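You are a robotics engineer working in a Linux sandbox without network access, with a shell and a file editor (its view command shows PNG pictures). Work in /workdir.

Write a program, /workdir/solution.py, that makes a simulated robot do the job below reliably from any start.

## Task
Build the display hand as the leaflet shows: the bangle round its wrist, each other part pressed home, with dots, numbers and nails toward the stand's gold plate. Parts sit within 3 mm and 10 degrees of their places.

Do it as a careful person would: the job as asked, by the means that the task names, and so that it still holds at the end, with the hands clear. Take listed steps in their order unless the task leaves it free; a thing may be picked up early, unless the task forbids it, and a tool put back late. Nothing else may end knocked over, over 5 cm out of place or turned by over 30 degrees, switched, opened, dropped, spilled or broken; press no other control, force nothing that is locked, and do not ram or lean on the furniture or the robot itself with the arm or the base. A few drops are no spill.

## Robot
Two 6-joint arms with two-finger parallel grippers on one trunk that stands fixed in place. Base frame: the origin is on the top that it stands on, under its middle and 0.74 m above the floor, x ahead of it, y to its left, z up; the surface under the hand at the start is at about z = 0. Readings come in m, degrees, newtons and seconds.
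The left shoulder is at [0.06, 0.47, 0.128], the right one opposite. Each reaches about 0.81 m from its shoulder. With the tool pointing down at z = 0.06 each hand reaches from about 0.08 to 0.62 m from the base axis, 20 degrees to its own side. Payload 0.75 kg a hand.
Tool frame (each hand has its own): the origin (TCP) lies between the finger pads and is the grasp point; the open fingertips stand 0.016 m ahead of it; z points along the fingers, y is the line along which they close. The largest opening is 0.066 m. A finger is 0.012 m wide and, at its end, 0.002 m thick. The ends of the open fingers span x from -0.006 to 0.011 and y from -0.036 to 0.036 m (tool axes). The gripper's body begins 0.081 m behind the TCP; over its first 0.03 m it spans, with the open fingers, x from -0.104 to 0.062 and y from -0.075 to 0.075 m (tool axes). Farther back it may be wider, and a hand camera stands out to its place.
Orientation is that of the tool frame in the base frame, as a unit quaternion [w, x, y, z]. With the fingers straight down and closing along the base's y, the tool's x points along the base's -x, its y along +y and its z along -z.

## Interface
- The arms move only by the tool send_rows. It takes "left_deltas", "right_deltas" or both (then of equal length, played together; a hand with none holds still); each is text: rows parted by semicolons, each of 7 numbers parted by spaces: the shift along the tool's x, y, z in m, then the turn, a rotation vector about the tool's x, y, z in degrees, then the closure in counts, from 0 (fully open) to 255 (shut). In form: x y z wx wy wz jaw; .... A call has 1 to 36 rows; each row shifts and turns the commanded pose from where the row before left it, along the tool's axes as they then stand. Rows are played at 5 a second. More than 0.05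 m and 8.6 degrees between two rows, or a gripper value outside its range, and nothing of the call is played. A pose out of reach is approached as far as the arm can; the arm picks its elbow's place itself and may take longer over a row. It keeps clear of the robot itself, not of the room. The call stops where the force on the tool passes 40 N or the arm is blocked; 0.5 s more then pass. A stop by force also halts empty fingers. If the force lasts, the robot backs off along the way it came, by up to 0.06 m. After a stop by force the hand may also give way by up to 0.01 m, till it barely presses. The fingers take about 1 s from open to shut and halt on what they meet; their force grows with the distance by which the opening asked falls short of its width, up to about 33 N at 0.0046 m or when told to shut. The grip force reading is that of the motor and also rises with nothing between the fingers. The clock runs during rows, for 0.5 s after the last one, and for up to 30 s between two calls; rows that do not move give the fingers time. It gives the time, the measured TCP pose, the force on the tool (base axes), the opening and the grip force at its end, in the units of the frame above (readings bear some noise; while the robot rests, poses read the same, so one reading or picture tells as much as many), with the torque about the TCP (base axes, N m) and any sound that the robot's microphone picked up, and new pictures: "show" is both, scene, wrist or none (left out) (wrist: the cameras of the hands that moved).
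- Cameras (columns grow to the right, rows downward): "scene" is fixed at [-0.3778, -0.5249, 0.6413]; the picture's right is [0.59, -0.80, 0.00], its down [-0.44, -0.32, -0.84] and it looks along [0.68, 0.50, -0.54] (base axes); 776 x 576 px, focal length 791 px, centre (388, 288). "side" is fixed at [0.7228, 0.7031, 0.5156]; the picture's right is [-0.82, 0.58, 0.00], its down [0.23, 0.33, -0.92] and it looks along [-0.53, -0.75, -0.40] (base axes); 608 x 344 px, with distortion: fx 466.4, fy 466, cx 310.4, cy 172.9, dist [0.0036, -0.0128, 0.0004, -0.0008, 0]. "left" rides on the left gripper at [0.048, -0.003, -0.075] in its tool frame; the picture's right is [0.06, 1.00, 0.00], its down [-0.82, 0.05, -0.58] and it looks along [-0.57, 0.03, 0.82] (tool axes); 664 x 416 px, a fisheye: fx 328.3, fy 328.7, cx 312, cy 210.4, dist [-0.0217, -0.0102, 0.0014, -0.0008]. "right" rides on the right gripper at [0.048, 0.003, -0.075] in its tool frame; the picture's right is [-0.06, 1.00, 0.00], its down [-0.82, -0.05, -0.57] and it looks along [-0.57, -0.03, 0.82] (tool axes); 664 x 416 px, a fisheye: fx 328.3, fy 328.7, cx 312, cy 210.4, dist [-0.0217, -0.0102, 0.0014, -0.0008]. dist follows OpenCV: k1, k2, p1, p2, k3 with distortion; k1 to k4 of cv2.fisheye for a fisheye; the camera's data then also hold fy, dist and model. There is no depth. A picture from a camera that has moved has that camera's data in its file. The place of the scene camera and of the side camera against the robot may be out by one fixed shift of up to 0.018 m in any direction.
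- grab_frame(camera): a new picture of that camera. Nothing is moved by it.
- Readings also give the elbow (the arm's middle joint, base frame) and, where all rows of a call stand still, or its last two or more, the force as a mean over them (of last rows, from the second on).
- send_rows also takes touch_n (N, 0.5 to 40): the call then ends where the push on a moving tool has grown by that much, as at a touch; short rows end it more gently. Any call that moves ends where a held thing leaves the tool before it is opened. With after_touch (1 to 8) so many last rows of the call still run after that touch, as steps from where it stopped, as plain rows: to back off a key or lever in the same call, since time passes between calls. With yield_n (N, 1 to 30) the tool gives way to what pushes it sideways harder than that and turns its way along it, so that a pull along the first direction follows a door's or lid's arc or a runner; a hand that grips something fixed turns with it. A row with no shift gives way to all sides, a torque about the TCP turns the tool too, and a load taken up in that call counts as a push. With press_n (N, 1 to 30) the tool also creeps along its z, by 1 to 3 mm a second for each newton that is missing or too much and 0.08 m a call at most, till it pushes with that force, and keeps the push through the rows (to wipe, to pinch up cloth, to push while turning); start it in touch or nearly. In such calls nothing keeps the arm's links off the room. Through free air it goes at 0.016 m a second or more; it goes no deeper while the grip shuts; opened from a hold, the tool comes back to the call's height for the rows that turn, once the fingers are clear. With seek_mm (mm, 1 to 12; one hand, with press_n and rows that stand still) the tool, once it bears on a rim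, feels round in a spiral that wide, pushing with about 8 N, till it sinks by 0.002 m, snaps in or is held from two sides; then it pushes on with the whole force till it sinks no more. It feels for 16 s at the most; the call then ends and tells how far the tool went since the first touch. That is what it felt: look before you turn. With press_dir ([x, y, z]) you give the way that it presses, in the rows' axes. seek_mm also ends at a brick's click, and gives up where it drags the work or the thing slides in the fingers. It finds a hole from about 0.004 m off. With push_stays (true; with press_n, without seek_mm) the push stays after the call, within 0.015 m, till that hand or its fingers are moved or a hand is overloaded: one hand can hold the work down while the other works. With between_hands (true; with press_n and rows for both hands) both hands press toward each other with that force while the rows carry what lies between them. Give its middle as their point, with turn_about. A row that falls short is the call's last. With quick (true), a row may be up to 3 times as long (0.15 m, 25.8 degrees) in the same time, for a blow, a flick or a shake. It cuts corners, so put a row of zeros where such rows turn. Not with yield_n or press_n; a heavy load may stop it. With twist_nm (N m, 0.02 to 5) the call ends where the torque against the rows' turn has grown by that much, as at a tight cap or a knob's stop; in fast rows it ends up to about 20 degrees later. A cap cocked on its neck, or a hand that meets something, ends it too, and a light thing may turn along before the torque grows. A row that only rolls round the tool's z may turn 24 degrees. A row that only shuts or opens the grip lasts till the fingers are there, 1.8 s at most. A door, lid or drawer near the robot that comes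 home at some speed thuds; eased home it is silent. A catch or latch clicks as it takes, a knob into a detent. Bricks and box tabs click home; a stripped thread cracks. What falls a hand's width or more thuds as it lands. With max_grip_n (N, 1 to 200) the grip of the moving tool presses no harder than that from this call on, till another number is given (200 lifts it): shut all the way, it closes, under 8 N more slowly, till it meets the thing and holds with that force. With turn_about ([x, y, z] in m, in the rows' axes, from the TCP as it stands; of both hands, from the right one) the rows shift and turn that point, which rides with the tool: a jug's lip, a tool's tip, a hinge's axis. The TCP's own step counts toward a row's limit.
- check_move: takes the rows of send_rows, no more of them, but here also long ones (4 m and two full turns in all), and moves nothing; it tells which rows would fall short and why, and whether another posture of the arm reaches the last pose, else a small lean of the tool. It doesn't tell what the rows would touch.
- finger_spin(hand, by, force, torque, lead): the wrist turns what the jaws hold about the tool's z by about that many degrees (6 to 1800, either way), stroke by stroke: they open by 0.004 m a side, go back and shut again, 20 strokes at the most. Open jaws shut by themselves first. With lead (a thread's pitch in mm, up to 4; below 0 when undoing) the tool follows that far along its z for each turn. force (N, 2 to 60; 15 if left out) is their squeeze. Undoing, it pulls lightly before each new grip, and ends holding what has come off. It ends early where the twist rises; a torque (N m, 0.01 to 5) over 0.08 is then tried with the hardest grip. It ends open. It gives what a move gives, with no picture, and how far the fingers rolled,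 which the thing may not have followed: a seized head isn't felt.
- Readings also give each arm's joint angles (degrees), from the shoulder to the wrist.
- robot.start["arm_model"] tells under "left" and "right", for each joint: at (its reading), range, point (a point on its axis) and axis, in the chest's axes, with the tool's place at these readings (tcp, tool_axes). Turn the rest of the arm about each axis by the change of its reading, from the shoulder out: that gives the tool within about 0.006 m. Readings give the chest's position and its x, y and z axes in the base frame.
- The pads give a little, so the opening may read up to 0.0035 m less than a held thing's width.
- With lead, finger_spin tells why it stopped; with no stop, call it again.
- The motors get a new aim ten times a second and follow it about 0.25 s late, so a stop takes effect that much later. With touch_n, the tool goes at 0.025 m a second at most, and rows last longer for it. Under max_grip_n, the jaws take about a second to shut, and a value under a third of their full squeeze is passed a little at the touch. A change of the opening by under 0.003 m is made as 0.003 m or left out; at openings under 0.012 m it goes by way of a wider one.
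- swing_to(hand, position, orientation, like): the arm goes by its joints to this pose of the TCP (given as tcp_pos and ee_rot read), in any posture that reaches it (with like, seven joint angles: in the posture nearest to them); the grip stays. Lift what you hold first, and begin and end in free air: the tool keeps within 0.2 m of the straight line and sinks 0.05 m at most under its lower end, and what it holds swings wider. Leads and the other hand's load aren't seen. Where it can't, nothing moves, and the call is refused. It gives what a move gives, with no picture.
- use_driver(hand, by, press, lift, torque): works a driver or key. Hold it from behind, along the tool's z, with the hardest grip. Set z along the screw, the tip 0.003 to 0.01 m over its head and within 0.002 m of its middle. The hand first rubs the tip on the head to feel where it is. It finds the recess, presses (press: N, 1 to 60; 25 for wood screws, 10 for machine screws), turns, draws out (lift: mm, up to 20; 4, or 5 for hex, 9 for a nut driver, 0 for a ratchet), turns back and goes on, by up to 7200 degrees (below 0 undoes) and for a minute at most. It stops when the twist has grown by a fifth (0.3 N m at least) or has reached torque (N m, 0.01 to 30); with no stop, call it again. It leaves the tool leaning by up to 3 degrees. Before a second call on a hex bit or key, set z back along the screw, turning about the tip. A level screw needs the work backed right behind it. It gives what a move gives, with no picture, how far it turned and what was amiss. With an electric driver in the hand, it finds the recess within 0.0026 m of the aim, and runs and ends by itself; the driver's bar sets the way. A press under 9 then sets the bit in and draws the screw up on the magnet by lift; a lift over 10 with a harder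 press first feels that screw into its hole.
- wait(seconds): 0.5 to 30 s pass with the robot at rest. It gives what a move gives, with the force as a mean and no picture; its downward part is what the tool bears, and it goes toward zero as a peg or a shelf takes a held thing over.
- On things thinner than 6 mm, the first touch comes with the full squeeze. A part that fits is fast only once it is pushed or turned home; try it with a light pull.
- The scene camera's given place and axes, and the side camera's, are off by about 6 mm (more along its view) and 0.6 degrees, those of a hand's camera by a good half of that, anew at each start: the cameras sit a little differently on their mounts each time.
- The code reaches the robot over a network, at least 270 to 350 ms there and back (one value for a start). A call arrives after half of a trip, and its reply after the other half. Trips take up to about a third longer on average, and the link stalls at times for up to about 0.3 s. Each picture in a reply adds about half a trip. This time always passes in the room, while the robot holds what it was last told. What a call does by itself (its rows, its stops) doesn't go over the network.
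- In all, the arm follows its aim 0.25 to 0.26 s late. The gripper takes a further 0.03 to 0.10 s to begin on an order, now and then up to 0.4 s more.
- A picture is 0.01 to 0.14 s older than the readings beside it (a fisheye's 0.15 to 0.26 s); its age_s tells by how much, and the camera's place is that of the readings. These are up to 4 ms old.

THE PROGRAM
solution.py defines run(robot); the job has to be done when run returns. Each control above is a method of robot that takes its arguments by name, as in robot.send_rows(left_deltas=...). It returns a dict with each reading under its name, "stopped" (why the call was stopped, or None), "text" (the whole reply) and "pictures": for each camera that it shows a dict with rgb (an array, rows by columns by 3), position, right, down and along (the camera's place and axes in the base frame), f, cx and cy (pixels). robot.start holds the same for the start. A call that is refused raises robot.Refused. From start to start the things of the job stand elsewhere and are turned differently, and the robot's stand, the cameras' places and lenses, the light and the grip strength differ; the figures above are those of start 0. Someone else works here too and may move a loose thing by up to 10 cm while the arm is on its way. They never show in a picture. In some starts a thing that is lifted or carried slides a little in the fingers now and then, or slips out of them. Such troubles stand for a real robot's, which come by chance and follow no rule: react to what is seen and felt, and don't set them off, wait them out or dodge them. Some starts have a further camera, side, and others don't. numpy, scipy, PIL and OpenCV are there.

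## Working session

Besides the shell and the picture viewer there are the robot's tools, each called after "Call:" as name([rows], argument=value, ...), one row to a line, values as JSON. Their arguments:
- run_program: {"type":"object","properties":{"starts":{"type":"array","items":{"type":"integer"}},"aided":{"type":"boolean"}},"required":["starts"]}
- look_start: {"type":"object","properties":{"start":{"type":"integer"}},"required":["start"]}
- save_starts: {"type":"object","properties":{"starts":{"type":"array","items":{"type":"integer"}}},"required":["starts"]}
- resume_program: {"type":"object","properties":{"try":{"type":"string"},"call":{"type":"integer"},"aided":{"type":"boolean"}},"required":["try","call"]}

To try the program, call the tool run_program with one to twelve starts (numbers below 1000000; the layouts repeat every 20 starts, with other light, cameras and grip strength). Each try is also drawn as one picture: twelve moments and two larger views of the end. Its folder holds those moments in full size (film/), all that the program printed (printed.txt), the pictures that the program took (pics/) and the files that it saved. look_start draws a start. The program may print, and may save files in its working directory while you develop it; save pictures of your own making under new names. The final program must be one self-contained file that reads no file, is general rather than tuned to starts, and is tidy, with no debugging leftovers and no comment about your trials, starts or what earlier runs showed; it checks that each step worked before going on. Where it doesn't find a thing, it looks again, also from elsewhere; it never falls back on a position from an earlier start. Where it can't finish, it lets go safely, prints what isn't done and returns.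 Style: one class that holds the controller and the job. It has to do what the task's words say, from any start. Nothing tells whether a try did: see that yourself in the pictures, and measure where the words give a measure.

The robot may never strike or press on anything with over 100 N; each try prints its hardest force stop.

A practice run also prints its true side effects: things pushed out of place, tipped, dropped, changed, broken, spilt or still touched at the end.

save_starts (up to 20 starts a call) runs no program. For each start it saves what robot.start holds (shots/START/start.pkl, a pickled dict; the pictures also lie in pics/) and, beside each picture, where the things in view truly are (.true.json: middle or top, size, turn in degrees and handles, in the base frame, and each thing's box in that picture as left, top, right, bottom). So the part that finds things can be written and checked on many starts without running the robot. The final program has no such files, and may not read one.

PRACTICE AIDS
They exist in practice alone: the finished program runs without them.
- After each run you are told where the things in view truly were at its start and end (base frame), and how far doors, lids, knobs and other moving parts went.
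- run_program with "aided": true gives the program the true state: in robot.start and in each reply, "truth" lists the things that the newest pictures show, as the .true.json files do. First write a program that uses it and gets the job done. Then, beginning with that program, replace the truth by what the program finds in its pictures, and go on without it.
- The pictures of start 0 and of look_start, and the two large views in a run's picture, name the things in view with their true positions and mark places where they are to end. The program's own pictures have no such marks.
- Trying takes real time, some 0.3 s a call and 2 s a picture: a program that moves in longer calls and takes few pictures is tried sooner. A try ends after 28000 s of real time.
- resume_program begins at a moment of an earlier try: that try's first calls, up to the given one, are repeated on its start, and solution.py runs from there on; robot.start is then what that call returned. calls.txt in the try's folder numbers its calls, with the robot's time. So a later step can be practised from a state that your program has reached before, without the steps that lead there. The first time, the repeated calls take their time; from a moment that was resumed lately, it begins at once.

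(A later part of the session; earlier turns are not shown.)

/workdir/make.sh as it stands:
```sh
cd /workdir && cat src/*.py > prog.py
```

```bash
cd /workdir && sh make.sh && cat src/a_geom.py src/b_models.py
```

```text
"""Builds the display hand: wrist, bangle and palm with the left arm, fingers and nails with the right.

The outlines of the parts and of the jaws are matched in the hand cameras' pictures. One Kalman
filter holds where every part is and how each arm's readings differ from where it truly stands.
"""
from functools import lru_cache, partial
from itertools import combinations, compress, islice, product, takewhile
from types import SimpleNamespace as Record

import cv2
import numpy as np
from scipy.ndimage import gaussian_filter1d, uniform_filter1d
from scipy.optimize import linear_sum_assignment
from scipy.spatial import ConvexHull
from scipy.spatial.distance import cdist
from scipy.spatial.transform import Rotation

MM = 0.001
DEG = np.pi / 180
UP = np.array([0.0, 0.0, 1.0])


# ---------------------------------------------------------------- rigid motions

def frame(shift=(0, 0, 0), turn=(0, 0, 0)):
    pose = np.eye(4)
    pose[:3, :3] = cv2.Rodrigues(np.array(turn, float))[0]
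    pose[:3, 3] = shift
    return pose


def from_axes(axes, position):
    return frame(position, Rotation.from_matrix(np.array(axes).T).as_rotvec())


def upright(x, y, z, yaw=0.0):
    return frame((x, y, z), (0, 0, yaw))


def pointing(azimuth, tilt=0.0, roll=0.0):
    """A tool that points down, its camera looking toward the azimuth, its tip swung ahead by tilt."""
    return (frame(turn=(0, 0, azimuth)) @ frame(turn=(roll, 0, 0))
            @ frame(turn=(0, np.pi - tilt, 0)))


def inverse(pose):
    back = np.eye(4)
    back[:3, :3] = pose[:3, :3].T
    back[:3, 3] = -pose[:3, :3].T @ pose[:3, 3]
    return back


def apply(pose, points):
    return np.asarray(points) @ pose[:3, :3].T + pose[:3, 3]


def moved(pose, step):
    """The pose after a shift and a turn along its own axes."""
    return pose @ frame(step[:3], step[3:])


def step_to(start, end):
    between = inverse(start) @ end
    return np.r_[between[:3, 3], cv2.Rodrigues(between[:3, :3])[0].ravel()]


def shifted(pose, shift):
    return frame(shift) @ pose


def apart(pose, other):
    return np.linalg.norm(pose[:3, 3] - other[:3, 3])


def adjoint(pose):
    turn, (x, y, z) = pose[:3, :3], pose[:3, 3]
    result = np.zeros((6, 6))
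    result[:3, :3] = result[3:, 3:] = turn
    result[:3, 3:] = np.array([[0, -z, y], [z, 0, -x], [-y, x, 0]]) @ turn
    return result


def yaw_of(pose):
    return np.arctan2(pose[1, 0], pose[0, 0])


def wrapped(angle, period=2 * np.pi):
    return (angle + period / 2) % period - period / 2


def unit(vectors):
    return vectors / np.maximum(np.linalg.norm(vectors, axis=-1, keepdims=True), 1e-12)


def doubt(*sigmas):
    """A pose's covariance from three deviations in mm and three in degrees."""
    return np.diag(np.square(np.array(sigmas) * ([MM] * 3 + [DEG] * 3)))


def levelled(pose, spread):
    """A doubt given along the room's axes, as one along a pose's own."""
    turn = np.kron(np.eye(2), pose[:3, :3])
    return turn.T @ spread @ turn


def stands(pose):
    return pose[2, 2] > 0.7


# ---------------------------------------------------------------- the arms

JOINTS = [0, 1, 3, 4, 5, 6]
STIFFNESS = np.array([43.0, 265.0, 227.0, 14.0, 60.0, 10.0])  # N m per radian
LAG_RISING = np.array([0.17, -0.2, 0.1, 0.27, 0.1, 0.3]) * DEG  # command less reading
LAG_FALLING = np.array([-0.17, -1.35, -0.95, -0.27, -0.3, -0.3]) * DEG
JOINT_ERROR = np.array([1.0, 0.7, 0.7, 3.0, 2.5, 3.0]) * DEG  # of the readings
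OPENING = 0.066
WRIST = np.array([0.0, 0.0, -0.2])  # where its axes meet, in the tool frame


def chain_of(start, hand):
    """The arm's joint axes and its tool, seen from its shoulder."""
    model = start["arm_model"][hand]
    chest = from_axes(start["chest axes"], start["chest position"])
    points = apply(chest, np.array(model["point"])[JOINTS])
    shoulder = frame(points[1])
    return Record(
        shoulder=shoulder, points=points - points[1],
        axes=unit(np.array(model["axis"])[JOINTS] @ chest[:3, :3].T),
        rest=np.array(model["at"])[JOINTS] * DEG, limits=np.array(model["range"])[JOINTS] * DEG,
        tool=inverse(shoulder) @ chest @ from_axes(model["tool_axes"], model["tcp"]))


def forward(chain, joints):
    """The tool's pose from the shoulder, and its steps along its own axes for each joint."""
    link = np.eye(4)
    points, axes = [], []
    for point, axis, angle in zip(chain.points, chain.axes, joints - chain.rest):
        points.append(apply(link, point))
        axes.append(link[:3, :3] @ axis)
        hinge = frame(turn=axis * angle)
        hinge[:3, 3] = point - hinge[:3, :3] @ point
        link = link @ hinge
    tool = link @ chain.tool
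    rates = np.cross(axes, tool[:3, 3] - np.array(points))
    return tool, np.r_[(rates @ tool[:3, :3]).T, (np.array(axes) @ tool[:3, :3]).T]


def backward(chain, tool, seed=None):
    """Joint angles for a tool pose from the shoulder, elbow up; None if out of reach."""
    joints = seed
    if seed is None:
        wrist = apply(tool, WRIST)
        if np.linalg.norm(wrist) > np.linalg.norm(chain.points[[1, 4]] - chain.points[2], axis=1).sum() + 0.03:
            return None
        joints = np.array([chain.axes[0, 2] * np.arctan2(wrist[1], wrist[0]), 0.2, 1.4, 0, 1.4, 0])
        pose, rates = forward(chain, joints)
        joints[5] = rates[5, 5] * step_to(pose, tool)[5]
    for _ in range(14):
        pose, rates = forward(chain, joints)
        miss = step_to(pose, tool)
        if np.abs(miss).max() < 2e-5:
            return joints if seed is not None else np.r_[joints[:5], wrapped(joints[5])]
        change = np.linalg.solve(rates.T @ rates + 1e-7 * np.eye(6), rates.T @ miss)
        joints = joints + change / max(1.0, np.abs(change).max() / 0.5)
    return None


def heft(chain, joints):
    """How each joint's lag compares with its usual one: the shoulder's grows with the arm's reach."""
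    reach = np.hypot(*apply(forward(chain, joints)[0], 0.6 * WRIST)[:2])
    return np.array([1, max(reach - 0.065, 0.1) / 0.3, 1, 1, 1, 1])


def forearm_clears(chain, joints, cloud):
    tool, rates = forward(chain, joints)
    length = rates[3:, 3] * (chain.axes[3] @ (chain.points[2] - chain.points[4]))
    points = apply(chain.shoulder @ tool, WRIST + np.outer(np.linspace(0, 1, 8), length))
    return cdist(points, cloud).min() > 55 * MM


def allowed(chain, joints):
    """Away from the joints' stops, from a straight or folded elbow and from a straight wrist."""
    return (joints is not None and 24 * DEG < joints[2] < 150 * DEG and joints[4] > 15 * DEG
            and np.all(joints > chain.limits[:, 0] + 5 * DEG)
            and np.all(joints < chain.limits[:, 1] - 5 * DEG))


def strain(joints):
    """A cost for postures that come near those limits."""
    _, _, elbow, forearm, _, roll = joints / DEG
    return (max(0, 50 - elbow) ** 2 / 150 + max(0, elbow - 130) ** 2 / 200
            + (forearm / 75) ** 2 + (roll / 220) ** 2)


# ---------------------------------------------------------------- shapes, in mm
# Every part has its origin on its seat, z up, its front toward -y and the thumb's side toward -x.

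# How an edge shows, going outward: the weight of any change, then of more light, warmth and red.
CUES = np.array([[1, 0, 0, 0], [0, 1, 0, 0], [0, -1, 0, 0], [0, 0, 1, 0], [0, 0, -1, 0],
                 [0, 0, 0.7, 0.7], [0.5, 0, -0.5, -0.5]])
ANY, DARK, BRIGHT, PALE, WARM, GREEN, SKIN = range(7)
UNSEEN = -1

# A finger's length, its radii from foot to top, its nail tip's radius and its socket on the palm.
DIGITS = {
    "thumb": (30, (9.34, 8.91, 9.18, 8.47), 8.3, (-56, 0, 46)),
    "little": (34, (7.03, 6.74, 6.92, 6.41), 6.33, (31.5, 0, 84)),
    "index": (44, (7.95, 7.64, 7.96, 7.37), 7.22, (-31.5, 0, 84)),
    "ring": (50, (7.78, 7.42, 7.68, 7.06), 6.96, (10.5, 0, 84)),
    "middle": (57, (8.29, 7.96, 8.17, 7.56), 7.35, (-10.5, 0, 84)),
}
# Colours as warmth and redness, and the colour of each finger's nail on the leaflet.
TINTS = {"black": (0.03, 0.01), "skin": (0.33, 0.05), "jade": (-0.17, -0.55), "red": (0.9, 0.85),
         "pink": (0.25, 0.58), "gold": (0.68, -0.32), "purple": (-0.15, 0.9), "teal": (-0.48, -0.52)}
POLISH = {"thumb": "red", "index": "pink", "middle": "gold", "ring": "purple", "little": "teal"}
# On which side of the table each kind of part is looked for first.
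SIDES = {"stand": 0, "wrist": 1, "bangle": 1, "palm": 1, "finger": -1, "nail": -1}


def oval(z, a, b=None, power=2.0, x=0.0, y=0.0, corners=32):
    angle = np.arange(corners) * 2 * np.pi / corners
    circle = np.c_[np.cos(angle), np.sin(angle)]
    flat = np.sign(circle) * np.abs(circle) ** (2 / power) * (a, b or a) + (x, y)
    return np.c_[flat, np.full(corners, z)]


def oblong(z, a, b=None, x=0.0, y=0.0):
    flat = np.array([[1, 1], [-1, 1], [-1, -1], [1, -1]]) * (a, b or a) + (x, y)
    return np.c_[flat, np.full(4, z)]


def hull_of(points, skin=False, floor=0.0):
    planes = ConvexHull(points, qhull_options="QJ").equations
    middle = (points.min(0) + points.max(0)) / 2
    return Record(planes=planes[np.unique(planes.round(3), axis=0, return_index=True)[1]],
                  corners=points, middle=middle, skin=skin, floor=floor,
                  radius=np.linalg.norm(points - middle, axis=1).max())


def loft(rings, cue, top=UNSEEN, foot=None, closed=False):
    """The mesh edges of a body skinned over a stack of rings; cue tells how its outline shows."""
    rings = np.array(rings, float) * MM
    size = rings.shape[1]
    ahead = np.roll(rings, -1, 1)
    faces = unit(np.cross(ahead[1:] - rings[:-1], rings[1:] - ahead[:-1]))
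    lid = np.tile([0.0, 0.0, 1.0], (1, size, 1))
    bands = np.r_[faces[-1:], faces, faces[:1]] if closed else np.r_[-lid, faces, lid]
    start, end, one, other = (np.concatenate(pair).reshape(-1, 3) for pair in (
        (rings, rings[:-1]), (ahead, rings[1:]), (bands[:-1], np.roll(faces, 1, 1)),
        (bands[1:], faces)))
    outline, crease = np.full(len(start), cue), np.full(len(start), UNSEEN)
    outline[:size] = cue if foot is None else foot
    crease[(len(rings) - 1) * size:len(rings) * size] = top
    blocks = [rings[:, np.arange(k, k + 5) % size] for k in range(0, size, 4)] if closed else [rings]
    return Record(start=start, end=end, one=one, other=other, out=one + other, outline=outline,
                  crease=crease, hulls=[hull_of(block.reshape(-1, 3), cue == SKIN) for block in blocks])


def lines(start, end, out, facing, cue):
    """Edges drawn on a face, seen from the side that it is facing."""
    count = len(start)
    facing = np.tile(np.array(facing, float), (count, 1))
    return Record(start=np.array(start) * MM, end=np.array(end) * MM, one=facing, other=facing,
                  out=np.array(out, float), outline=np.full(count, UNSEEN),
                  crease=np.full(count, cue), hulls=[])


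def patch(ring, cue):
    ahead = np.roll(ring, -1, 0)
    return lines(ring, ahead, np.cross(ahead - ring, (0, 0, 1)), (0, 0, 1), cue)


def big_peg(z):
    peg = loft([oblong(z, 10.16, 6.15), oblong(z + 14.3, 10.16, 6.15), oblong(z + 16, 8.9, 5.1)],
               BRIGHT, foot=UNSEEN)
    peg.outline[12:16] = UNSEEN
    return peg


def shape_of(*pieces):
    shape = Record(**{key: np.concatenate([getattr(piece, key) for piece in pieces]) for key in
                      ("start", "end", "one", "other", "out", "outline", "crease")})
    shape.piece = np.concatenate([np.full(len(p.start), i) for i, p in enumerate(pieces)])
    shape.hulls = [(i, hull) for i, piece in enumerate(pieces) for hull in piece.hulls]
    points = np.concatenate([shape.start + share * (shape.end - shape.start)
                             for share in (0, 0.25, 0.5, 0.75)])
    shape.cloud = points[np.unique((points / (3 * MM)).round(), axis=0, return_index=True)[1]]
    return shape


def stand_shape():
    body = [oval(z, 78.4 - inset, 56 - inset, 2.95, corners=64)
            for z, inset in ((0, 0.8), (15.4, 0), (17, 1.5), (18, 4))]
    return shape_of(loft(body, DARK), big_peg(18), patch(oblong(18.15, 22.5, 5.6, y=-46.8), WARM))


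def wrist_shape():
    body = [oval(z, a, b, 2.25, corners=40)
            for z, a, b in ((0, 27.8, 20.95), (20, 25.95, 19.2), (40, 26.2, 19.1))]
    return shape_of(loft(body, SKIN, top=BRIGHT), big_peg(40))


def bangle_shape():
    rings = [oval(6 + 6.1 * np.sin(a), 33.85 + 4.37 * np.cos(a) - 2.49 * np.sin(a) ** 2, corners=40)
             for a in np.linspace(-np.pi, np.pi, 13)]
    return shape_of(loft(rings, GREEN, closed=True))


def palm_shape():
    body = [oval(z, a, b, power, corners=40) for z, a, b, power in (
        (0, 25.7, 19, 2.33), (10, 29.4, 18.8, 2.33), (22, 34.8, 17.7, 2.57), (36, 38.7, 16, 2.81),
        (50, 41.1, 14.35, 2.81), (66, 42, 12.5, 3.8), (84, 42, 10.2, 4.74))]
    ball = [oval(z, a, b, x=x) for z, a, b, x in (
        (12, 14.2, 14.2, -27.1), (20, 16.5, 15, -35), (28, 17, 14, -43.2), (37, 13.9, 11.9, -52.1),
        (46, 10.3, 10.3, -56))]
    sockets = [patch(oblong(z - 0.4, 3.95, 3.15, x=x), DARK) for *_, (x, _, z) in DIGITS.values()]
    return shape_of(loft(body, SKIN, top=ANY), loft(ball, SKIN, top=ANY), *sockets)


def finger_shape(length, radii):
    body = [oval(length * k / 3, radius) for k, radius in enumerate(radii)]
    upper = [oblong(length + z, 3.2 - inset, 2.35 - inset) for z, inset in ((0, 0), (6.1, 0), (7.6, 0.85))]
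    lower = [oblong(-10.7, 3.6, 2.8), oblong(0, 3.7, 2.9)]
    return shape_of(loft(body, SKIN, top=ANY), loft(upper, PALE, foot=UNSEEN), loft(lower, UNSEEN))


def nail_shape(radius):
    body = [oval(0, radius - 0.1)] + [oval(12.3 + 10.5 * np.sin(a), radius * np.cos(a))
                                      for a in np.linspace(0, 1.5, 7)]
    plate = [oval(z, radius * wide, 2.05 * thick, y=1.5 - radius, corners=16) for z, wide, thick in
             zip(np.linspace(8.4, 34, 5), (0.41, 0.79, 0.74, 0.58, 0.05), (0.6, 1, 1, 0.8, 0.2))]
    return shape_of(loft(body, SKIN), loft(plate, ANY))


# The gripper in its tool frame. A jaw's sections: z, then x from and to, y from and to past the opening.
JAW = ((15.9, -2.8, 6.9, 0, 1.8), (-10, -12.3, 12.1, 2.6, 13.3), (-40, -23.3, 20, 5.7, 27),
       (-81, -30, 30, 5.7, 35))
PINCH = np.array([2.0, 0.0, 13.0]) * MM
TIPS = np.array([2.0, 0.0, 15.9]) * MM
EXTREMES = np.array([(0, 0, 16), (0, 75, -81), (0, -75, -81), (-104, 0, -95), (70, 0, -70)]) * MM


def jaw_edges(width):
    """Tip, inner and outer edge of both jaws, as the hand's camera sees them."""
    half = width / MM / 2
    start = np.array([[5, half, 15.9], [-3.4, half + 0.2, 14.2], [11.3, half + 11.5, -6.1]])
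    end = np.array([[-0.8, half, 15.9], [-21.2, half + 5.1, -34.4], [7.2, half + 2.4, 14.6]])
    out = np.array([[0, -1, 0], [0, -1, 0], [1, 1, 1]])
    return shape_of(*(lines(start * flip, end * flip, out * flip, (0, 0, 0), DARK)
                      for flip in ((1, 1, 1), (1, -1, 1))))


def jaw_shadow(width, side):
    """A jaw's outline with a rim round it, for leaving it out of the picture."""
    corners = np.array([[-30, 6.6, -62], [-3.2, -0.6, 16.5], [7.6, -0.6, 16.5], [7.6, 2.2, 16.5],
                        [12.8, 14, -9.5], [14, 24, -23], [20, 90, -52], [-10, 90, -90]])
    return (corners + (0, width / MM / 2, 0)) * (1, side, 1) * MM


@lru_cache
def gripper_hulls(width):
    half = width / MM / 2
    jaw = np.array([(x, half + y, z) for z, *span in JAW for x in span[:2] for y in span[2:]])
    boxes = [np.array(list(product(*span)), float) for span in (
        ((-38, 38), (-75, 75), (-120, -81)), ((-104, 62), (-42, 42), (-170, -81)),
        ((30, 70), (-25, 25), (-90, -62)))]
    return ([hull_of(points * MM) for points in (jaw, jaw * (1, -1, 1))]
            + [hull_of(points * MM, floor=12 * MM) for points in boxes])


def mark_of(centre, size, beside, facing, cue, strength):
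    """A mark that tells a part's front: points on it and on either side of it."""
    points = np.array(list(product(*[np.linspace(-1, 1, 5)] * 3))) * size + centre
    return Record(points=np.array([points, points + beside, points - beside]) * MM,
                  facing=np.array(facing), cue=cue, strength=strength)


def part_list():
    """For each part: its looks, what it goes on and where, how deep, and where it is pinched."""
    parts = {}

    def add(name, kind, shape, tint, spots, mark, floor, host=None, seat=(0, 0, 0), depth=0,
            pinches=(), width=0):
        parts[name] = Record(
            kind=kind, shape=shape, tint=np.array(TINTS[tint]), spots=np.array(spots) * MM, mark=mark,
            floor=floor * MM, host=host, seat=frame(np.array(seat) * MM), depth=depth * MM,
            pinches=np.array(pinches) * MM, width=width * MM, side=SIDES[kind])

    add("stand", "stand", stand_shape(), "black", oval(18, 62, 32, corners=8),
        mark_of((0, -46.8, 18), (7, 3, 0), (33, 0, 0), (0, 0, 1), WARM, 0.13), 0)
    add("wrist", "wrist", wrist_shape(), "skin", oval(30, 19, 12, corners=6),
        mark_of((0, -19.6, 28), (2, 0, 2), (9, 0, 0), (0, -1, 0), WARM, 0.13), 4,
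        "stand", (0, 0, 18), 16, [(0, 0, 45.5)], 12.3)
    add("bangle", "bangle", bangle_shape(), "jade", oval(6, 33.85, corners=8), None, 4,
        "stand", (0, 0, 18), 56, [(0, 33.85, 7.8), (0, -33.85, 7.8)], 8.7)
    add("palm", "palm", palm_shape(), "skin", [(0, 0, 20), (-25, 0, 60), (25, 0, 60), (-48, 0, 33)],
        None, 4, "wrist", (0, 0, 40), 16, [(0, 0, 72)], 24)
    for name, (length, radii, _, socket) in DIGITS.items():
        add(name, "finger", finger_shape(length, radii), "skin", [(0, 0, 3), (0, 0, length / 3)],
            mark_of((0, -radii[0] + 0.4, 8), (2.5, 0, 2.8), (0, 0, 6.3), (0, -1, 0), DARK, 0.07), 17,
            "palm", socket, 11, [(0, 0, length - 9), (0, 0, length - 5)], 2 * radii[3] + 0.3)
    for name, (length, _, radius, _) in DIGITS.items():
        add(name + " nail", "nail", nail_shape(radius), POLISH[name],
            [(x, 1 - radius, z) for x in (-1.5, 1.5) for z in (22, 27)], None, 4,
            name, (0, 0, length), 8, [(0, 0, 5), (0, 0, 6.5)], 2 * radius + 0.2)
    return parts


def rests_of(part, fallen):
    """The poses in which a part may stand, or lie if it has fallen, seen from the table beneath it."""
    turns = {"stand": range(0, 360, 15), "wrist": range(0, 180, 20), "palm": range(0, 360, 15),
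             "nail": range(0, 360, 45)}.get(part.kind, [90])
    heights = (2 * MM, 16 * MM, 55 * MM) if fallen and part.kind == "bangle" else [part.floor]
    rests = [upright(0, 0, height, turn * DEG) for height, turn in product(heights, turns)]
    lying = {"wrist": (23, 90, [0]), "palm": (22, 96, [0, 180]), "nail": (9.5, 90, [0, 70, -70, 180])}
    if fallen and part.kind in lying:
        height, pitch, rolls = lying[part.kind]
        rests += [upright(0, 0, height * MM, turn * DEG) @ frame(turn=(pitch * DEG, 0, 0))
                  @ upright(0, 0, 0, roll * DEG) for turn, roll in product(range(0, 360, 15), rolls)]
    return rests


def grasps_of_fallen(part, above):
    """The jaws come from the part's side that is above. The palm is too wide for them but at its thumb."""
    up = np.sign(above) * np.pi / 2
    if part.kind == "wrist":
        holds = [(0, (0, 0, 25), 0, up, 52 * MM)]
    elif part.kind == "palm":
        holds = [(2, (-54.3, 0, 42), -20, share * up, 23 * MM) for share in (1.37, 1.44)]
        holds += [(4, (-51.5, 0, 36.4), -65, up, 22.5 * MM)]
    else:
        holds = [(abs(side) / 20, (0, 0, 8), 0, above + side * DEG, part.width) for side in (0, 22, -22)]
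    for (awkward, pinch, slant, azimuth, width), tilt in product(holds, (50, 56, 61, 70, 80, 100, -48, -53, -80, -100)):
        way = frame(np.array(pinch) * MM, (0, slant * DEG, 0)) @ pointing(azimuth + np.pi * (tilt > 0), tilt * DEG)
        yield awkward + abs(tilt) / 30, way @ frame(UP * MM - PINCH), width


def grasps_of(part, pose):
    """How the jaws may hold a part that is at a pose: how awkward that is, their pose on it, their width."""
    if not stands(pose):
        yield from grasps_of_fallen(part, np.arctan2(pose[2, 1], pose[2, 0]))
        return
    azimuths = range(0, 360, 15) if part.kind in ("finger", "nail") else (0, 180)
    rolls = (0, -7, 7) if part.kind == "palm" else (0,)
    for pinch, azimuth, tilt, roll in product(part.pinches, azimuths, (0, 6, 12, 19, 26, 34), rolls):
        awkward = ((tilt - 4) / 16) ** 2 + abs(roll) / 3 + (pinch[2] - part.pinches[0, 2]) / (5 * MM)
        if part.kind == "bangle":
            roll = -20 * np.sign(pinch[1]) * np.cos(azimuth * DEG)
        way = pointing(azimuth * DEG, tilt * DEG, roll * DEG)
        yield awkward, frame(pinch) @ way @ frame(-PINCH), part.width


def leaning(part, pose, grasp):
    """A part that is held very aslant is stood down aslant too. All but the palm right themselves."""
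    if grasp[2, 2] < -0.73 or not stands(pose):
        return pose
    axis = unit(np.cross(UP, grasp[:3, 2]))
    lean = frame(turn=(60 * DEG * np.sign(axis[0]), 0, 0) if part.kind == "palm" else 12 * DEG * axis)
    return pose @ shifted(lean, -UP * apply(lean, part.shape.cloud)[:, 2].min())


def tipping(part, pose, grasp):
    """Poses of the jaws that raise a leaning palm over the edge of its foot. Toward the end it hinges
    between them, so that they keep off the table."""
    if part.kind != "palm" or not np.isclose(pose[2, 2], 0.5):
        return []
    side = np.sign(pose[2, 1])
    edge = np.array([0, -19 * MM * side, 0])
    hinge = np.sign(grasp[2, 0]) * (np.arcsin(-grasp[2, 2]) - 24 * DEG)
    return [pose @ frame(edge, (-56 * DEG * side * share, 0, 0)) @ frame(-edge) @ grasp
            @ frame(PINCH, (0, hinge * share ** 2, 0)) @ frame(-PINCH) for share in np.linspace(0.2, 1, 5)]
```

```bash
cd /workdir && cat src/c_vision.py src/d_misc.py
```

```text
# ---------------------------------------------------------------- pictures

UNSURE = 0.5


def view_of(picture):
    rgb = cv2.GaussianBlur(picture["rgb"].astype(np.float32), (0, 0), 0.7)
    red, green, blue = np.moveaxis(rgb, 2, 0)
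    light = 0.3 * red + 0.5 * green + 0.2 * blue
    tones = np.dstack([light, (red - blue) / (light + 15), (red - 2 * green + blue) / (light + 15)])
    soft = cv2.GaussianBlur(tones, (0, 0), 2)
    scale = np.dstack([2 / (soft[..., 0] + 25), np.full(light.shape + (2,), 2.0)]).astype(np.float32)
    return Record(
        rgb=rgb, tones=tones, slopes=[np.gradient(soft, axis=axis) * scale for axis in (1, 0)],
        focal=np.array([picture["f"], picture["fy"]]), bend=np.array(picture["dist"][:4]),
        centre=np.array([picture["cx"], picture["cy"]]), size=np.array(light.shape[::-1]),
        hidden=np.zeros(light.shape, np.uint8))


def project(view, points):
    """Fisheye pixels of points in the camera's frame."""
    aside = np.maximum(np.hypot(points[..., 0], points[..., 1]), 1e-9)
    angle = np.arctan2(aside, points[..., 2])
    bent = angle * np.polyval(np.r_[view.bend[::-1], 1], np.minimum(angle ** 2, 2))
    return points[..., :2] * (bent / aside)[..., None] * view.focal + view.centre


def rays_of(view, pixels):
    flat = (np.asarray(pixels, float) - view.centre) / view.focal
    angle = bent = np.maximum(np.linalg.norm(flat, axis=-1, keepdims=True), 1e-9)
    for _ in range(8):
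        angle = bent / np.polyval(np.r_[view.bend[::-1], 1], angle ** 2)
    return np.concatenate([flat * np.sin(angle) / bent, np.cos(angle)], -1)


def lookup(image, pixels):
    return cv2.remap(image, np.asarray(pixels, np.float32), None, cv2.INTER_LINEAR,
                     borderMode=cv2.BORDER_REPLICATE)


def in_sight(view, pixels):
    column, row = np.moveaxis(np.clip(pixels.round().astype(int), 0, view.size - 1), -1, 0)
    return (np.all((pixels > 3) & (pixels < view.size - 4), -1) & (view.hidden[row, column] == 0)
            & (np.linalg.norm(pixels - view.centre, axis=-1) < 330))


def pierced(hull, eye, points):
    """For the rays from an eye through points: how far past each one they enter a convex body."""
    length = np.linalg.norm(points - eye, axis=1)
    rays = (points - eye) / length[:, None]
    toward = hull.middle - eye
    past = np.full(len(points), np.inf)
    near = toward @ toward - (rays @ toward) ** 2 < (hull.radius + MM) ** 2
    if near.any():
        rate = rays[near] @ hull.planes[:, :3].T
        at = (0.4 * MM - hull.planes @ np.r_[eye, 1]) / np.where(rate == 0, 1e-9, rate)
        enter, leave = np.where(rate < 0, at, -1).max(1), np.where(rate >= 0, at, 9).min(1)
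        past[near] = np.where((enter < leave) & (leave > 0), enter - length[near], np.inf)
    return past


def showing(shape, pose, others, points, piece, skin):
    """Which points of a shape are neither hidden nor, being skin, seen against more skin."""
    clear = np.ones(len(points), bool)
    for other, place in [(shape, pose)] + others:
        back = inverse(place)
        local = apply(back @ pose, points)
        for number, hull in other.hulls:
            past = pierced(hull, back[:3, 3], local)
            lost = (past < -2 * MM) | (past < 1) & skin & hull.skin
            clear &= ~lost | (other is shape) & (piece == number)
    return clear


def outline(view, shape, pose, others, gap=3.0):
    """Points along those edges of a shape that the camera sees, a gap of pixels apart."""
    sight = inverse(pose)[:3, 3] - shape.start
    one, other = (np.sum(normal * sight, 1) >= 0 for normal in (shape.one, shape.other))
    cue = np.where(one != other, shape.outline, UNSEEN)
    cue = np.where((cue == UNSEEN) & (one | other), shape.crease, cue)
    edge = np.flatnonzero(cue != UNSEEN)
    ends = project(view, apply(pose, [shape.start[edge], shape.end[edge]]))
    length = np.minimum(np.linalg.norm(ends[1] - ends[0], axis=1), 400)
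    marks = np.arange(gap / 2, length.sum(), gap)
    index = np.searchsorted(length.cumsum(), marks)
    edge, share = edge[index], (length.cumsum()[index] - marks) / length[index]
    along = shape.end[edge] - shape.start[edge]
    points = shape.end[edge] - share[:, None] * along
    keep = in_sight(view, project(view, apply(pose, points)))
    keep[keep] = showing(shape, pose, others, points[keep], shape.piece[edge[keep]],
                         cue[edge[keep]] == SKIN)
    out = shape.out[edge]
    crease = (one & other)[edge] & np.any(shape.one != shape.other, 1)[edge]
    out[crease] = shape.one[edge[crease]] * (1, 1, 0)
    return Record(points=points[keep], along=along[keep], out=out[keep], cue=cue[edge[keep]])


def drawn(view, edges, pose):
    """The edge points' pixels, their outward normals and their motion with a step of the pose."""
    points = apply(pose, edges.points)
    pixels = project(view, points)
    rates = np.stack([project(view, points + 1e-5 * axis) - pixels for axis in pose[:3, :3].T], -1)
    rates /= 1e-5
    normals = unit(np.einsum("nij,nj->ni", rates, edges.along))[:, ::-1] * (1, -1)
    normals *= np.where(np.einsum("ni,nij,nj->n", normals, rates, edges.out) < 0, -1, 1)[:, None]
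    return pixels, normals, np.concatenate([rates, np.cross(edges.points[:, None], rates)], -1)


def contrast(change, cue):
    """How well changes of tone (points by tries by 3) agree with each point's cue."""
    size = np.sqrt(np.square(change) @ np.array([1, 1, 3], np.float32))
    return CUES[cue, :1] * size + np.einsum("nmk,nk->nm", change, CUES[cue, 1:])


def nearest_edges(view, pixels, normals, cue, reach):
    """For each point: how far along its normal the likeliest edge lies, and how clear that is."""
    steps = np.arange(-reach - 3, reach + 3.1, 0.5)
    line = pixels[:, None] + normals[:, None] * steps[:, None]
    tones = sum(lookup(view.tones, line + k * normals[:, None, ::-1] * (1, -1)) for k in (-1, 0, 1)) / 3
    change = 2 * gaussian_filter1d(tones, 1.5, axis=1, order=1)
    change[..., 0] /= uniform_filter1d(tones[..., 0], 9, axis=1) + 25
    fit = contrast(change, cue)
    before, here, after = fit[:, :-2], fit[:, 1:-1], fit[:, 2:]
    steps = steps[1:-1]
    peaks = (here >= before) & (here > after) & (here > 0) & (np.abs(steps) <= reach)
    score = np.sqrt(here * peaks) * np.exp(-0.5 * (steps / (0.8 * reach)) ** 2)
    best = np.arange(len(pixels)), score.argmax(1)
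    bow = np.minimum(before + after - 2 * here, -1e-9)[best]
    offsets = steps[best[1]] + 0.5 * np.clip(0.5 * (before - after)[best] / bow, -1, 1)
    return offsets, np.clip((here[best] - 0.012) / 0.04, 0, 1) * peaks[best]


def evidence(view, drawing, cue, steps):
    """How well a drawn outline lies on edges after each of some small steps of its pose."""
    pixels, normals, rates = drawing
    spots = (pixels[:, None] + np.swapaxes(rates @ steps.T, 1, 2)).astype(np.float32)
    change = sum(lookup(slope, spots) * part[:, None, None].astype(np.float32)
                 for slope, part in zip(view.slopes, normals.T))
    return np.tanh(np.maximum(contrast(change, cue), 0) / 0.05).mean(0)


def thinned(edges, most):
    few = slice(None, None, len(edges.cue) // most + 1)
    return Record(**{key: value[few] for key, value in vars(edges).items()})


def rough_fit(view, edges, pose, prior, spread):
    """The pose near this one whose outline lies best on edges, by a narrowing random search."""
    drawing = drawn(view, edges, pose)
    metric = np.einsum("nij,nik->jk", drawing[2], drawing[2]) / len(edges.cue)
    stiffness = np.linalg.inv(spread)
    random = np.random.default_rng(0)
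    best = np.zeros((1, 6))
    for width in (60, 10, 5, 2.5):
        root = np.linalg.cholesky(np.linalg.inv(stiffness / 1.5 + metric / width ** 2))
        tries = np.r_[best, best[random.integers(len(best), size=400)]
                      + random.normal(size=(400, 6)) @ root.T]
        away = tries + step_to(prior, pose)
        cost = 0.004 * np.sum(away @ stiffness * away, 1) - evidence(view, drawing, edges.cue, tries)
        best = tries[np.argsort(cost)[:16]]
    return moved(pose, best[0])


def fine_fit(view, edges, pose, prior, spread, reaches):
    """Pulls the outline onto the edges. It may also lie a little outside or inside them all round."""
    stiffness = np.linalg.inv(spread)
    swell = 0.0
    for reach in reaches:
        pixels, normals, rates = drawn(view, edges, pose)
        offsets, clear = nearest_edges(view, pixels + swell * normals, normals, edges.cue, reach)
        slope = np.c_[np.einsum("ni,nij->nj", normals, rates), np.ones(len(pixels))]
        offsets, step = offsets + swell, np.r_[np.zeros(6), swell]
        for scale in (reach, reach / 2, reach / 3):
            miss = offsets - slope @ step
            weight = clear / (1 + (miss / max(scale, 0.8)) ** 2) ** 2
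            info, pull = (slope.T * weight) @ slope, (slope.T * weight) @ offsets
            info[6, 6] += 1 / 0.3 ** 2
            held = np.r_[stiffness @ step_to(prior, pose), 0]
            step = np.linalg.solve(info + np.pad(stiffness, (0, 1)), pull - held)
        fit = Record(
            at=pose, pose=moved(pose, step[:6]), count=len(pixels),
            info=info[:6, :6] - np.outer(info[6, :6], info[6, :6]) / info[6, 6],
            pull=pull[:6] - info[6, :6] * pull[6] / info[6, 6],
            quality=np.mean(np.minimum(2 * clear, 1) * np.exp(-0.5 * (offsets - slope @ step) ** 2)))
        pose, swell = fit.pose, step[6]
    return fit


def match(view, shape, prior, spread, others):
    """Fits a shape's pose in the camera's frame to the picture; None if too little of it shows."""
    pose = prior
    edges = outline(view, shape, pose, others, 5.0)
    if len(edges.cue) < 8:
        return None
    rates = drawn(view, edges, pose)[2]
    if np.einsum("nij,jk,nik->n", rates, spread, rates).mean() > 3 ** 2:
        pose = rough_fit(view, thinned(edges, 80), pose, prior, spread)
    for reaches in ((5, 4), (3, 2, 2)):
        edges = outline(view, shape, pose, others)
        if len(edges.cue) < 12:
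            return None
        fit = fine_fit(view, edges, pose, prior, spread, reaches)
        pose = fit.pose
    return fit


def colouring(view, part, points):
    """How like a part's own colour the picture is at points (spots by tries by 3) before the camera."""
    pixels = project(view, points)
    size = np.linalg.norm(part.tint)
    way = part.tint / size
    off = lookup(view.tones, pixels)[..., 1:] - part.tint
    cast = 0.22 if part.kind == "stand" else 0.1  # its gloss takes on the light's colour
    off = np.hypot(off @ way / (cast + 0.4 * size), off @ (way[::-1] * (1, -1)) / (cast + 0.15 * size))
    return np.mean(np.exp(-0.5 * off ** 2) * in_sight(view, pixels), 0)


def marking(view, part, pose, others):
    """How plainly a part's mark shows: above 1 if it is there. Where it is out of sight, UNSURE."""
    mark = part.mark
    points = apply(pose, mark.points)
    pixels = project(view, points)
    if (not in_sight(view, pixels).all() or unit(points[0].mean(0)) @ pose[:3, :3] @ mark.facing > -0.3
            or not showing(part.shape, pose, others, mark.points[0], 0, False).all()):
        return UNSURE
    tones = lookup(view.tones, pixels)
    level = tones / (tones[0, :, 0].mean() + 25, 1, 1) @ CUES[mark.cue, 1:]
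    return (np.median(level[1:], 1).min() - np.percentile(level[0], 20)) / mark.strength


def scan(view, camera, part, rests, centre, radius, count):
    """The likeliest poses of a part that is in one of its rests somewhere round a point."""
    size = np.ptp(part.shape.cloud[:, :2], axis=0).max()
    cell = 24 * MM if size < 30 * MM else 39 * MM
    shifts = np.array(list(product(*[np.linspace(-cell / 2, cell / 2, 13)] * 2, [0])))
    back, found = inverse(camera), []
    for x, y in product(np.arange(-radius, radius + cell / 2, cell), repeat=2):
        for rest in rests if np.hypot(x, y) < radius + cell else []:
            place = shifted(rest, (centre[0] + x, centre[1] + y, 0))
            colour = colouring(view, part, apply(back, apply(place, part.spots)[:, None] + shifts))
            if colour.max() < 0.3:
                continue
            edges = thinned(outline(view, part.shape, back @ place, []), 60)
            if len(edges.cue) > 10:
                score = np.sqrt(colour) * evidence(view, drawn(view, edges, back @ place), edges.cue,
                                                   np.c_[shifts @ rest[:3, :3], 0 * shifts])
                found.append((score.max(), shifted(place, shifts[score.argmax()])))
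    best = []
    for score, pose in sorted(found, key=lambda option: -option[0]):
        near = [step_to(pose, other) / ([cell / 2] * 3 + [1] * 3) for other in best if apart(pose, other) < size + cell]
        if len(best) < count and score > 0.2 and all(np.abs(step).max() > 1 for step in near) and (
                len(near) < 4 or len(rests) == 1):
            best.append(pose)
    return best
# ---------------------------------------------------------------- readings and distances

def tool_reading(reply, hand):
    turn = Rotation.from_quat(np.roll(reply[hand + "_ee_rot"], -1))
    return frame(reply[hand + "_tcp_pos"], turn.as_rotvec())


def camera_reading(picture):
    return from_axes([picture[key] for key in ("right", "down", "along")], picture["position"])


def clearance(pose, bulk, cloud):
    """The least distance of convex bodies at a pose from a cloud of points. Their height counts by
    half, as the trays' rims are not among the points."""
    least = 0.05
    for hull, place in bulk:
        place = pose @ place
        near = cloud[np.sum((cloud - apply(place, hull.middle)) ** 2, 1) < (hull.radius + least) ** 2]
        if len(near):
            depth = apply(inverse(place), near) @ hull.planes[:, :3].T + hull.planes[:, 3]
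            least = min(least, depth.max(1).min())
        least = min(least, (apply(place, hull.corners)[:, 2].min() - hull.floor) / 2)
    return least
```

```bash
cd /workdir && sed -n 1,300p src/e_core.py
```

```text
# ---------------------------------------------------------------- the job

ROOM = 15 * MM
WOBBLE = doubt(0.4, 0.4, 0.4, 0.15, 0.15, 0.15)
SHAPE_ERROR = doubt(0.15, 0.15, 0.2, 0.25, 0.25, 0.4)
GAP = 6 * MM  # over a seat's mouth, where a part is lined up; it arrives twice as high
# The jaws' play on each side before the grip and after it.
SPARE = {"wrist": (7 * MM, 3 * MM), "bangle": (3.5 * MM, 2.2 * MM), "palm": (5.5 * MM, 4 * MM),
         "finger": (6 * MM, 2.5 * MM), "nail": (6 * MM, 2.5 * MM)}
LIFT = 17 * MM
# Where a part is aimed, try after try: steps along its x and y, and a turn in degrees.
AIMS = ((0, 0, 0), (0, 0, 0), (-1, 0, 0), (1, 0, 0), (0, 0, 0), (0, 1, 0), (0, -1, 0), (0, 0, 6), (0, 0, -6))
U = np.array([MM] * 3 + [DEG] * 3)  #dbg
TRUNK = np.concatenate([oval(z, radius, x=x, corners=16) for z, radius, x in (
    (20, 47, 0), (50, 47, 0), (80, 40, 0), (110, 30, -5), (150, 25, -15), (190, 25, -25))]) * MM


class Builder:
    def __init__(self, robot):
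        self.robot = robot
        self.parts = part_list()
        self.arms = {}
        self.nodes = {}
        self.cov = np.zeros((0, 0))
        self.found = set()
        self.last_seen = {}
        self.homes = {}  # where the parts were set out
        self.strayed = {}  # where parts were when they got lost
        self.bounds = np.array([0.35, 0.3, 0.35])  # of the work: ahead, to the left, to the right
        self.shunned = []  # poses of the jaws that have led to nothing
        self.misses = []  # places where a part was thought to be but could not be had
        self.built = []
        self.move = self.load = None
        self.snapped = False
        for hand in ("left", "right"):
            self.set_up(hand, robot.start)

    def set_up(self, hand, start):
        chain = chain_of(start, hand)
        arm = self.arm = self.arms[hand] = Record(
            hand=hand, side=1 if hand == "left" else -1, jaws=hand + " jaws", camera=hand + " camera",
            chain=chain, joints=chain.rest, before=chain.rest, bias=np.zeros(6), anchored=False,
            rising=LAG_RISING.copy(), falling=LAG_FALLING.copy(), opening=OPENING,
            mount=inverse(tool_reading(start, hand)) @ camera_reading(start["pictures"][hand]))
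        self.place(hand + " base", None, chain.shoulder, doubt(4, 4, 2, 0.5, 0.5, 0.5))
        self.place(hand + " joints", hand + " base", None, np.diag(JOINT_ERROR ** 2))
        self.place(hand + " tool", hand + " joints", np.eye(4), WOBBLE)
        self.place(arm.camera, hand + " tool", arm.mount, doubt(3.5, 3.5, 3.5, 0.5, 0.5, 0.5))
        self.place(arm.jaws, hand + " tool", frame((1.05 * MM, 0.15 * MM, -0.27 * MM)),
                   doubt(0.4, 0.4, 0.4, 0.25, 0.25, 0.25))
        self.take_in(start)

    # ------------------------------------------------------------ where things are

    def place(self, name, parent, pose, spread):
        """Enters a frame afresh, with its pose on its parent and the doubt about that."""
        if name not in self.nodes:
            self.nodes[name] = Record(slot=slice(len(self.cov), len(self.cov) + 6))
            self.cov = np.pad(self.cov, (0, 6))
        node = self.nodes[name]
        node.parent, node.pose = parent, pose
        self.cov[node.slot] = self.cov[:, node.slot] = 0
        self.cov[node.slot, node.slot] = spread

    def loosen(self, name, spread):
        slot = self.nodes[name].slot
        self.cov[slot, slot] += spread

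    def trace(self, name):
        """A frame's pose in the room, and its steps for each unknown of the filter."""
        if name is None:
            return np.eye(4), np.zeros((6, len(self.cov)))
        node = self.nodes[name]
        pose, own = node.pose, np.eye(6)
        if pose is None:
            arm = self.arms[name.split()[0]]
            pose, own = forward(arm.chain, arm.joints + arm.bias)
        above, rates = self.trace(node.parent)
        rates = adjoint(inverse(pose)) @ rates
        rates[:, node.slot] += own
        return above @ pose, rates

    def between(self, origin, name):
        """The same as seen from another frame."""
        (start, start_rates), (end, end_rates) = self.trace(origin), self.trace(name)
        pose = inverse(start) @ end
        return pose, end_rates - adjoint(inverse(pose)) @ start_rates

    def pose(self, name, origin=None):
        return self.between(origin, name)[0]

    def hang(self, name, parent):
        """Lets a frame ride on another one from now on."""
        node = self.nodes[name]
        change = np.eye(len(self.cov))
        node.pose, change[node.slot] = self.between(parent, name)
        node.parent = parent
        self.cov = change @ self.cov @ change.T

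    def spin(self, name, angle):
        """Turns the frame of a thing that looks alike both ways about its own z."""
        node, turn = self.nodes[name], upright(0, 0, 0, angle)
        node.pose = node.pose @ turn
        self.cov[node.slot] = adjoint(inverse(turn)) @ self.cov[node.slot]
        self.cov[:, node.slot] = self.cov[:, node.slot] @ adjoint(inverse(turn)).T

    def fuse(self, origin, name, fit, error=SHAPE_ERROR):
        """Takes in a measurement of one frame's pose as seen from another."""
        done = np.zeros(len(self.cov))
        for _ in range(2):
            pose, rates = self.between(origin, name)
            spread = rates @ self.cov @ rates.T + error
            gain = self.cov @ rates.T @ np.linalg.inv(np.eye(6) + fit.info @ spread)
            change = gain @ (fit.pull + fit.info @ (step_to(pose, fit.at) + rates @ done)) - done
            done += change
            for key, node in self.nodes.items():
                if node.pose is None:
                    self.arms[key.split()[0]].bias += change[node.slot]
                else:
                    node.pose = moved(node.pose, change[node.slot])
        self.cov -= gain @ fit.info @ rates @ self.cov
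        self.cov = (self.cov + self.cov.T) / 2

    def known(self):
        """The parts whose places are known: those found, unless what they sit on is lost."""
        return [name for name in self.parts
                if name in self.found and ("stand" in self.found or name not in self.built)]

    # ------------------------------------------------------------ looking

    def photograph(self):
        arm = self.arm
        picture = self.robot.grab_frame(camera=arm.hand)["pictures"][arm.hand]
        self.stand_at(camera_reading(picture) @ inverse(arm.mount))
        view = view_of(picture)
        view.camera = arm.camera
        self.dbg_view(view, picture)  #dbg
        fit = None if self.load else self.fitted(view, arm.jaws, shape=jaw_edges(arm.width))
        if fit is not None and fit.quality > 0.5:
            self.fuse(view.camera, arm.jaws, fit)
        jaws = self.pose(arm.jaws, view.camera)
        for side in (1, -1):
            corners = project(view, apply(jaws, jaw_shadow(arm.width, side)))
            cv2.fillPoly(view.hidden, [corners.round().astype(np.int32)], 1)
        arm.view = view
        return view

    def in_the_way(self, view, name):
        others = set(self.known() + self.built * (name == "stand")) - {name}
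        return [(self.parts[other].shape, self.pose(other, view.camera)) for other in others]

    def fitted(self, view, name, slack=0, shape=None):
        """Matches a thing where it is expected, allowing for some more doubt than the filter has."""
        pose, rates = self.between(view.camera, name)
        return match(view, shape or self.parts[name].shape, pose,
                     rates @ self.cov @ rates.T + SHAPE_ERROR + slack,
                     [] if shape else self.in_the_way(view, name))

    def slack(self, name):
        """How a loose thing may have shifted unnoticed: in the jaws, on its seat or on the table."""
        parent = self.nodes[name].parent
        if parent is None:
            return levelled(self.pose(name), doubt(5, 5, 0.5, 0.5, 0.5, 5))
        if parent in self.parts:
            return doubt(3, 3, 3, 4, 4, 0) if name == "bangle" else doubt(0.3, 0.3, 4, 1, 1, 0)
        if self.parts[name].kind == "nail":
            return doubt(0.5, 0.5, 5, 1.5, 1.5, 1.5)
        if self.parts[name].kind == "finger":
            return doubt(0, 0, 5, 0, 0, 1.5) + self.in_jaws(name, doubt(0.5, 0.3, 0, 1, 4, 0))
        return self.in_jaws(name, doubt(3, 0.3, 4, 3 if name == "bangle" else 1, 7, 4))

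    def in_jaws(self, name, spread):
        """A doubt given along the jaws' axes at their tips, as a doubt about the held part."""
        carry = adjoint(inverse(self.nodes[name].pose) @ frame(PINCH))
        return carry @ spread @ carry.T

    def see(self, view, name):
        """True if a part shows about where it is expected, False if not, None if it is out of sight."""
        fit = self.fitted(view, name)
        if fit is not None and fit.quality < 0.8 and (name not in self.built or name == "bangle"):
            other = self.fitted(view, name, self.slack(name))
            if other is not None and other.count > 35 and other.quality > max(fit.quality + 0.12, 0.58):
                self.note('  shifted', name, '%.2f -> %.2f' % (fit.quality, other.quality), step_to(self.pose(name, view.camera), other.pose) / U)  #dbg
                self.loosen(name, self.slack(name))
                fit = other
        self.dbg_fit(view, name, fit)  #dbg
        if fit is not None and fit.quality > 0.5:
            self.fuse(view.camera, name, fit)
            return True
        return None if fit is None or fit.count < 30 else False

    def see_held(self, view, name):
        """Where a held part's foot doesn't stand out, the rest tells only how far up or down it is."""
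        shape, pose = self.parts[name].shape, self.pose(name, view.camera)
        plain, whole = (len(outline(view, shape, pose, others).cue)
                        for others in (self.in_the_way(view, name), []))
        if plain >= 0.8 * whole:
            self.loosen(name, self.in_jaws(name, doubt(0.4, 0.1, 0.4, 0.3, 0.8, 0.4)))
            return self.see(view, name)
        fit = self.fitted(view, name, doubt(0, 0, 5, 0, 0, 0))
        self.dbg_fit(view, name, fit)  #dbg
        if fit is None or fit.quality <= 0.55:
            return None if fit is None or fit.count < 30 else False
        slid = step_to(pose, fit.pose)[2]
        if abs(slid) > 1.8 * MM:
            self.note('  slid', name, '%.1f' % (slid / MM))  #dbg
            self.nodes[name].pose = self.nodes[name].pose @ frame(UP * slid)
        return True

    def look(self, needed=None):
        """Updates all that the hand's camera sees, and returns the parts that fail to show."""
        view = self.photograph()
        absent = [name for name in self.known()
                  if (self.see_held if name == self.load else self.see)(view, name) is False]
        if needed in absent:
            self.lose(needed)
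            self.found -= {name for name in absent if self.nodes[name].parent is None}
            raise RuntimeError(f"the {needed} is not where it was")
        return absent

    def lose(self, name):
        self.last_seen[name] = self.strayed[name] = self.pose(name)
        self.found.discard(name)
        if name == self.load:
            self.load = None

    # ------------------------------------------------------------ moving

    def stand_at(self, tool):
        """Notes the arm's pose. Part of its error is new after a move, the more the longer that was."""
        arm, node = self.arm, self.nodes[self.arm.hand + " tool"]
        joints = backward(arm.chain, inverse(arm.chain.shoulder) @ tool, arm.joints)
        if joints is None:
            return
        kept = np.exp(-np.linalg.norm(joints - arm.before))
        node.pose = moved(np.eye(4), kept * step_to(np.eye(4), node.pose))
        self.cov[node.slot] *= kept
        self.cov[:, node.slot] *= kept
        self.cov[node.slot, node.slot] += (1 - kept ** 2) * WOBBLE
        arm.joints = arm.before = joints

    def take_in(self, reply):
        arm = self.arm
        arm.joints = np.array(reply[arm.hand + "_joint angles"])[JOINTS] * DEG
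        arm.width = reply[arm.hand + "_width"]
        arm.force = np.array(reply[arm.hand + "_wrist_force"])
        self.snapped |= "snap" in (reply.get("heard") or "")
        self.stand_at(tool_reading(reply, arm.hand))
        if reply["stopped"] or not arm.anchored:
            arm.asked, arm.anchored = arm.joints, False
        if reply["stopped"] or reply.get("heard"): self.note('  !', (reply["stopped"] or '')[:90], reply.get("heard"), 'F', arm.force, 'w %.1f' % (arm.width / MM))  #dbg
        if self.load and arm.width < 0.4 * self.move.width:
            self.lose(self.load)
            raise RuntimeError("it slipped out of the jaws")

    def jaws_at(self, arm, joints):
        base, tool, jaws = (self.nodes[f"{arm.hand} {key}"].pose for key in ("base", "tool", "jaws"))
        return base @ forward(arm.chain, joints + arm.bias)[0] @ tool @ jaws

    def joints_for(self, arm, pose, seed=None):
        """The readings at which the jaws truly stand at a pose; None if that is out of reach."""
        base, tool, jaws = (self.nodes[f"{arm.hand} {key}"].pose for key in ("base", "tool", "jaws"))
        joints = backward(arm.chain, inverse(base) @ pose @ inverse(tool @ jaws),
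                          None if seed is None else seed + arm.bias)
        return None if joints is None else joints - arm.bias

    def reaches(self, arm, pose, seed=None):
        joints = self.joints_for(arm, pose, seed)
        return joints if allowed(arm.chain, joints) else None

    def anchor(self, asked):
        """Gives a joint command outright. Rows only add to it, and their small errors add up too."""
        arm = self.arm
        tool = arm.chain.shoulder @ forward(arm.chain, asked)[0]
        reply = self.robot.swing_to(
            hand=arm.hand, position=tool[:3, 3].tolist(), like=np.insert(asked / DEG, 2, 0).tolist(),
            orientation=np.roll(Rotation.from_matrix(tool[:3, :3]).as_quat(), 1).tolist())
        arm.asked, arm.anchored = asked, True
        self.take_in(reply)

    def relaxed(self):
        """The command that just holds the arm where it is."""
        arm = self.arm
        return arm.joints + heft(arm.chain, arm.joints) * (arm.rising + arm.falling) / 2

    def send(self, commands, **options):
        """Plays joint commands as rows, with the jaws at the arm's opening."""
        arm = self.arm
        count = int(np.clip(round(255 * (1 - arm.opening / OPENING)), 0, 255))
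        rows, last = [], forward(arm.chain, arm.asked)[0]
        for command in commands:
            step = step_to(last, forward(arm.chain, command)[0])
            pieces = int(max(np.linalg.norm(step[:3]) / 0.047, np.linalg.norm(step[3:]) / (8.2 * DEG)))
            for joints in np.linspace(arm.asked, command, pieces + 2)[1:]:
                tool = forward(arm.chain, joints)[0]
                step = step_to(last, tool) / [1, 1, 1, DEG, DEG, DEG]
                rows.append(" ".join(f"{value:.6f}" for value in step) + f" {count}")
                last = tool
            arm.asked = command
        for first in range(0, len(rows), 36):
```

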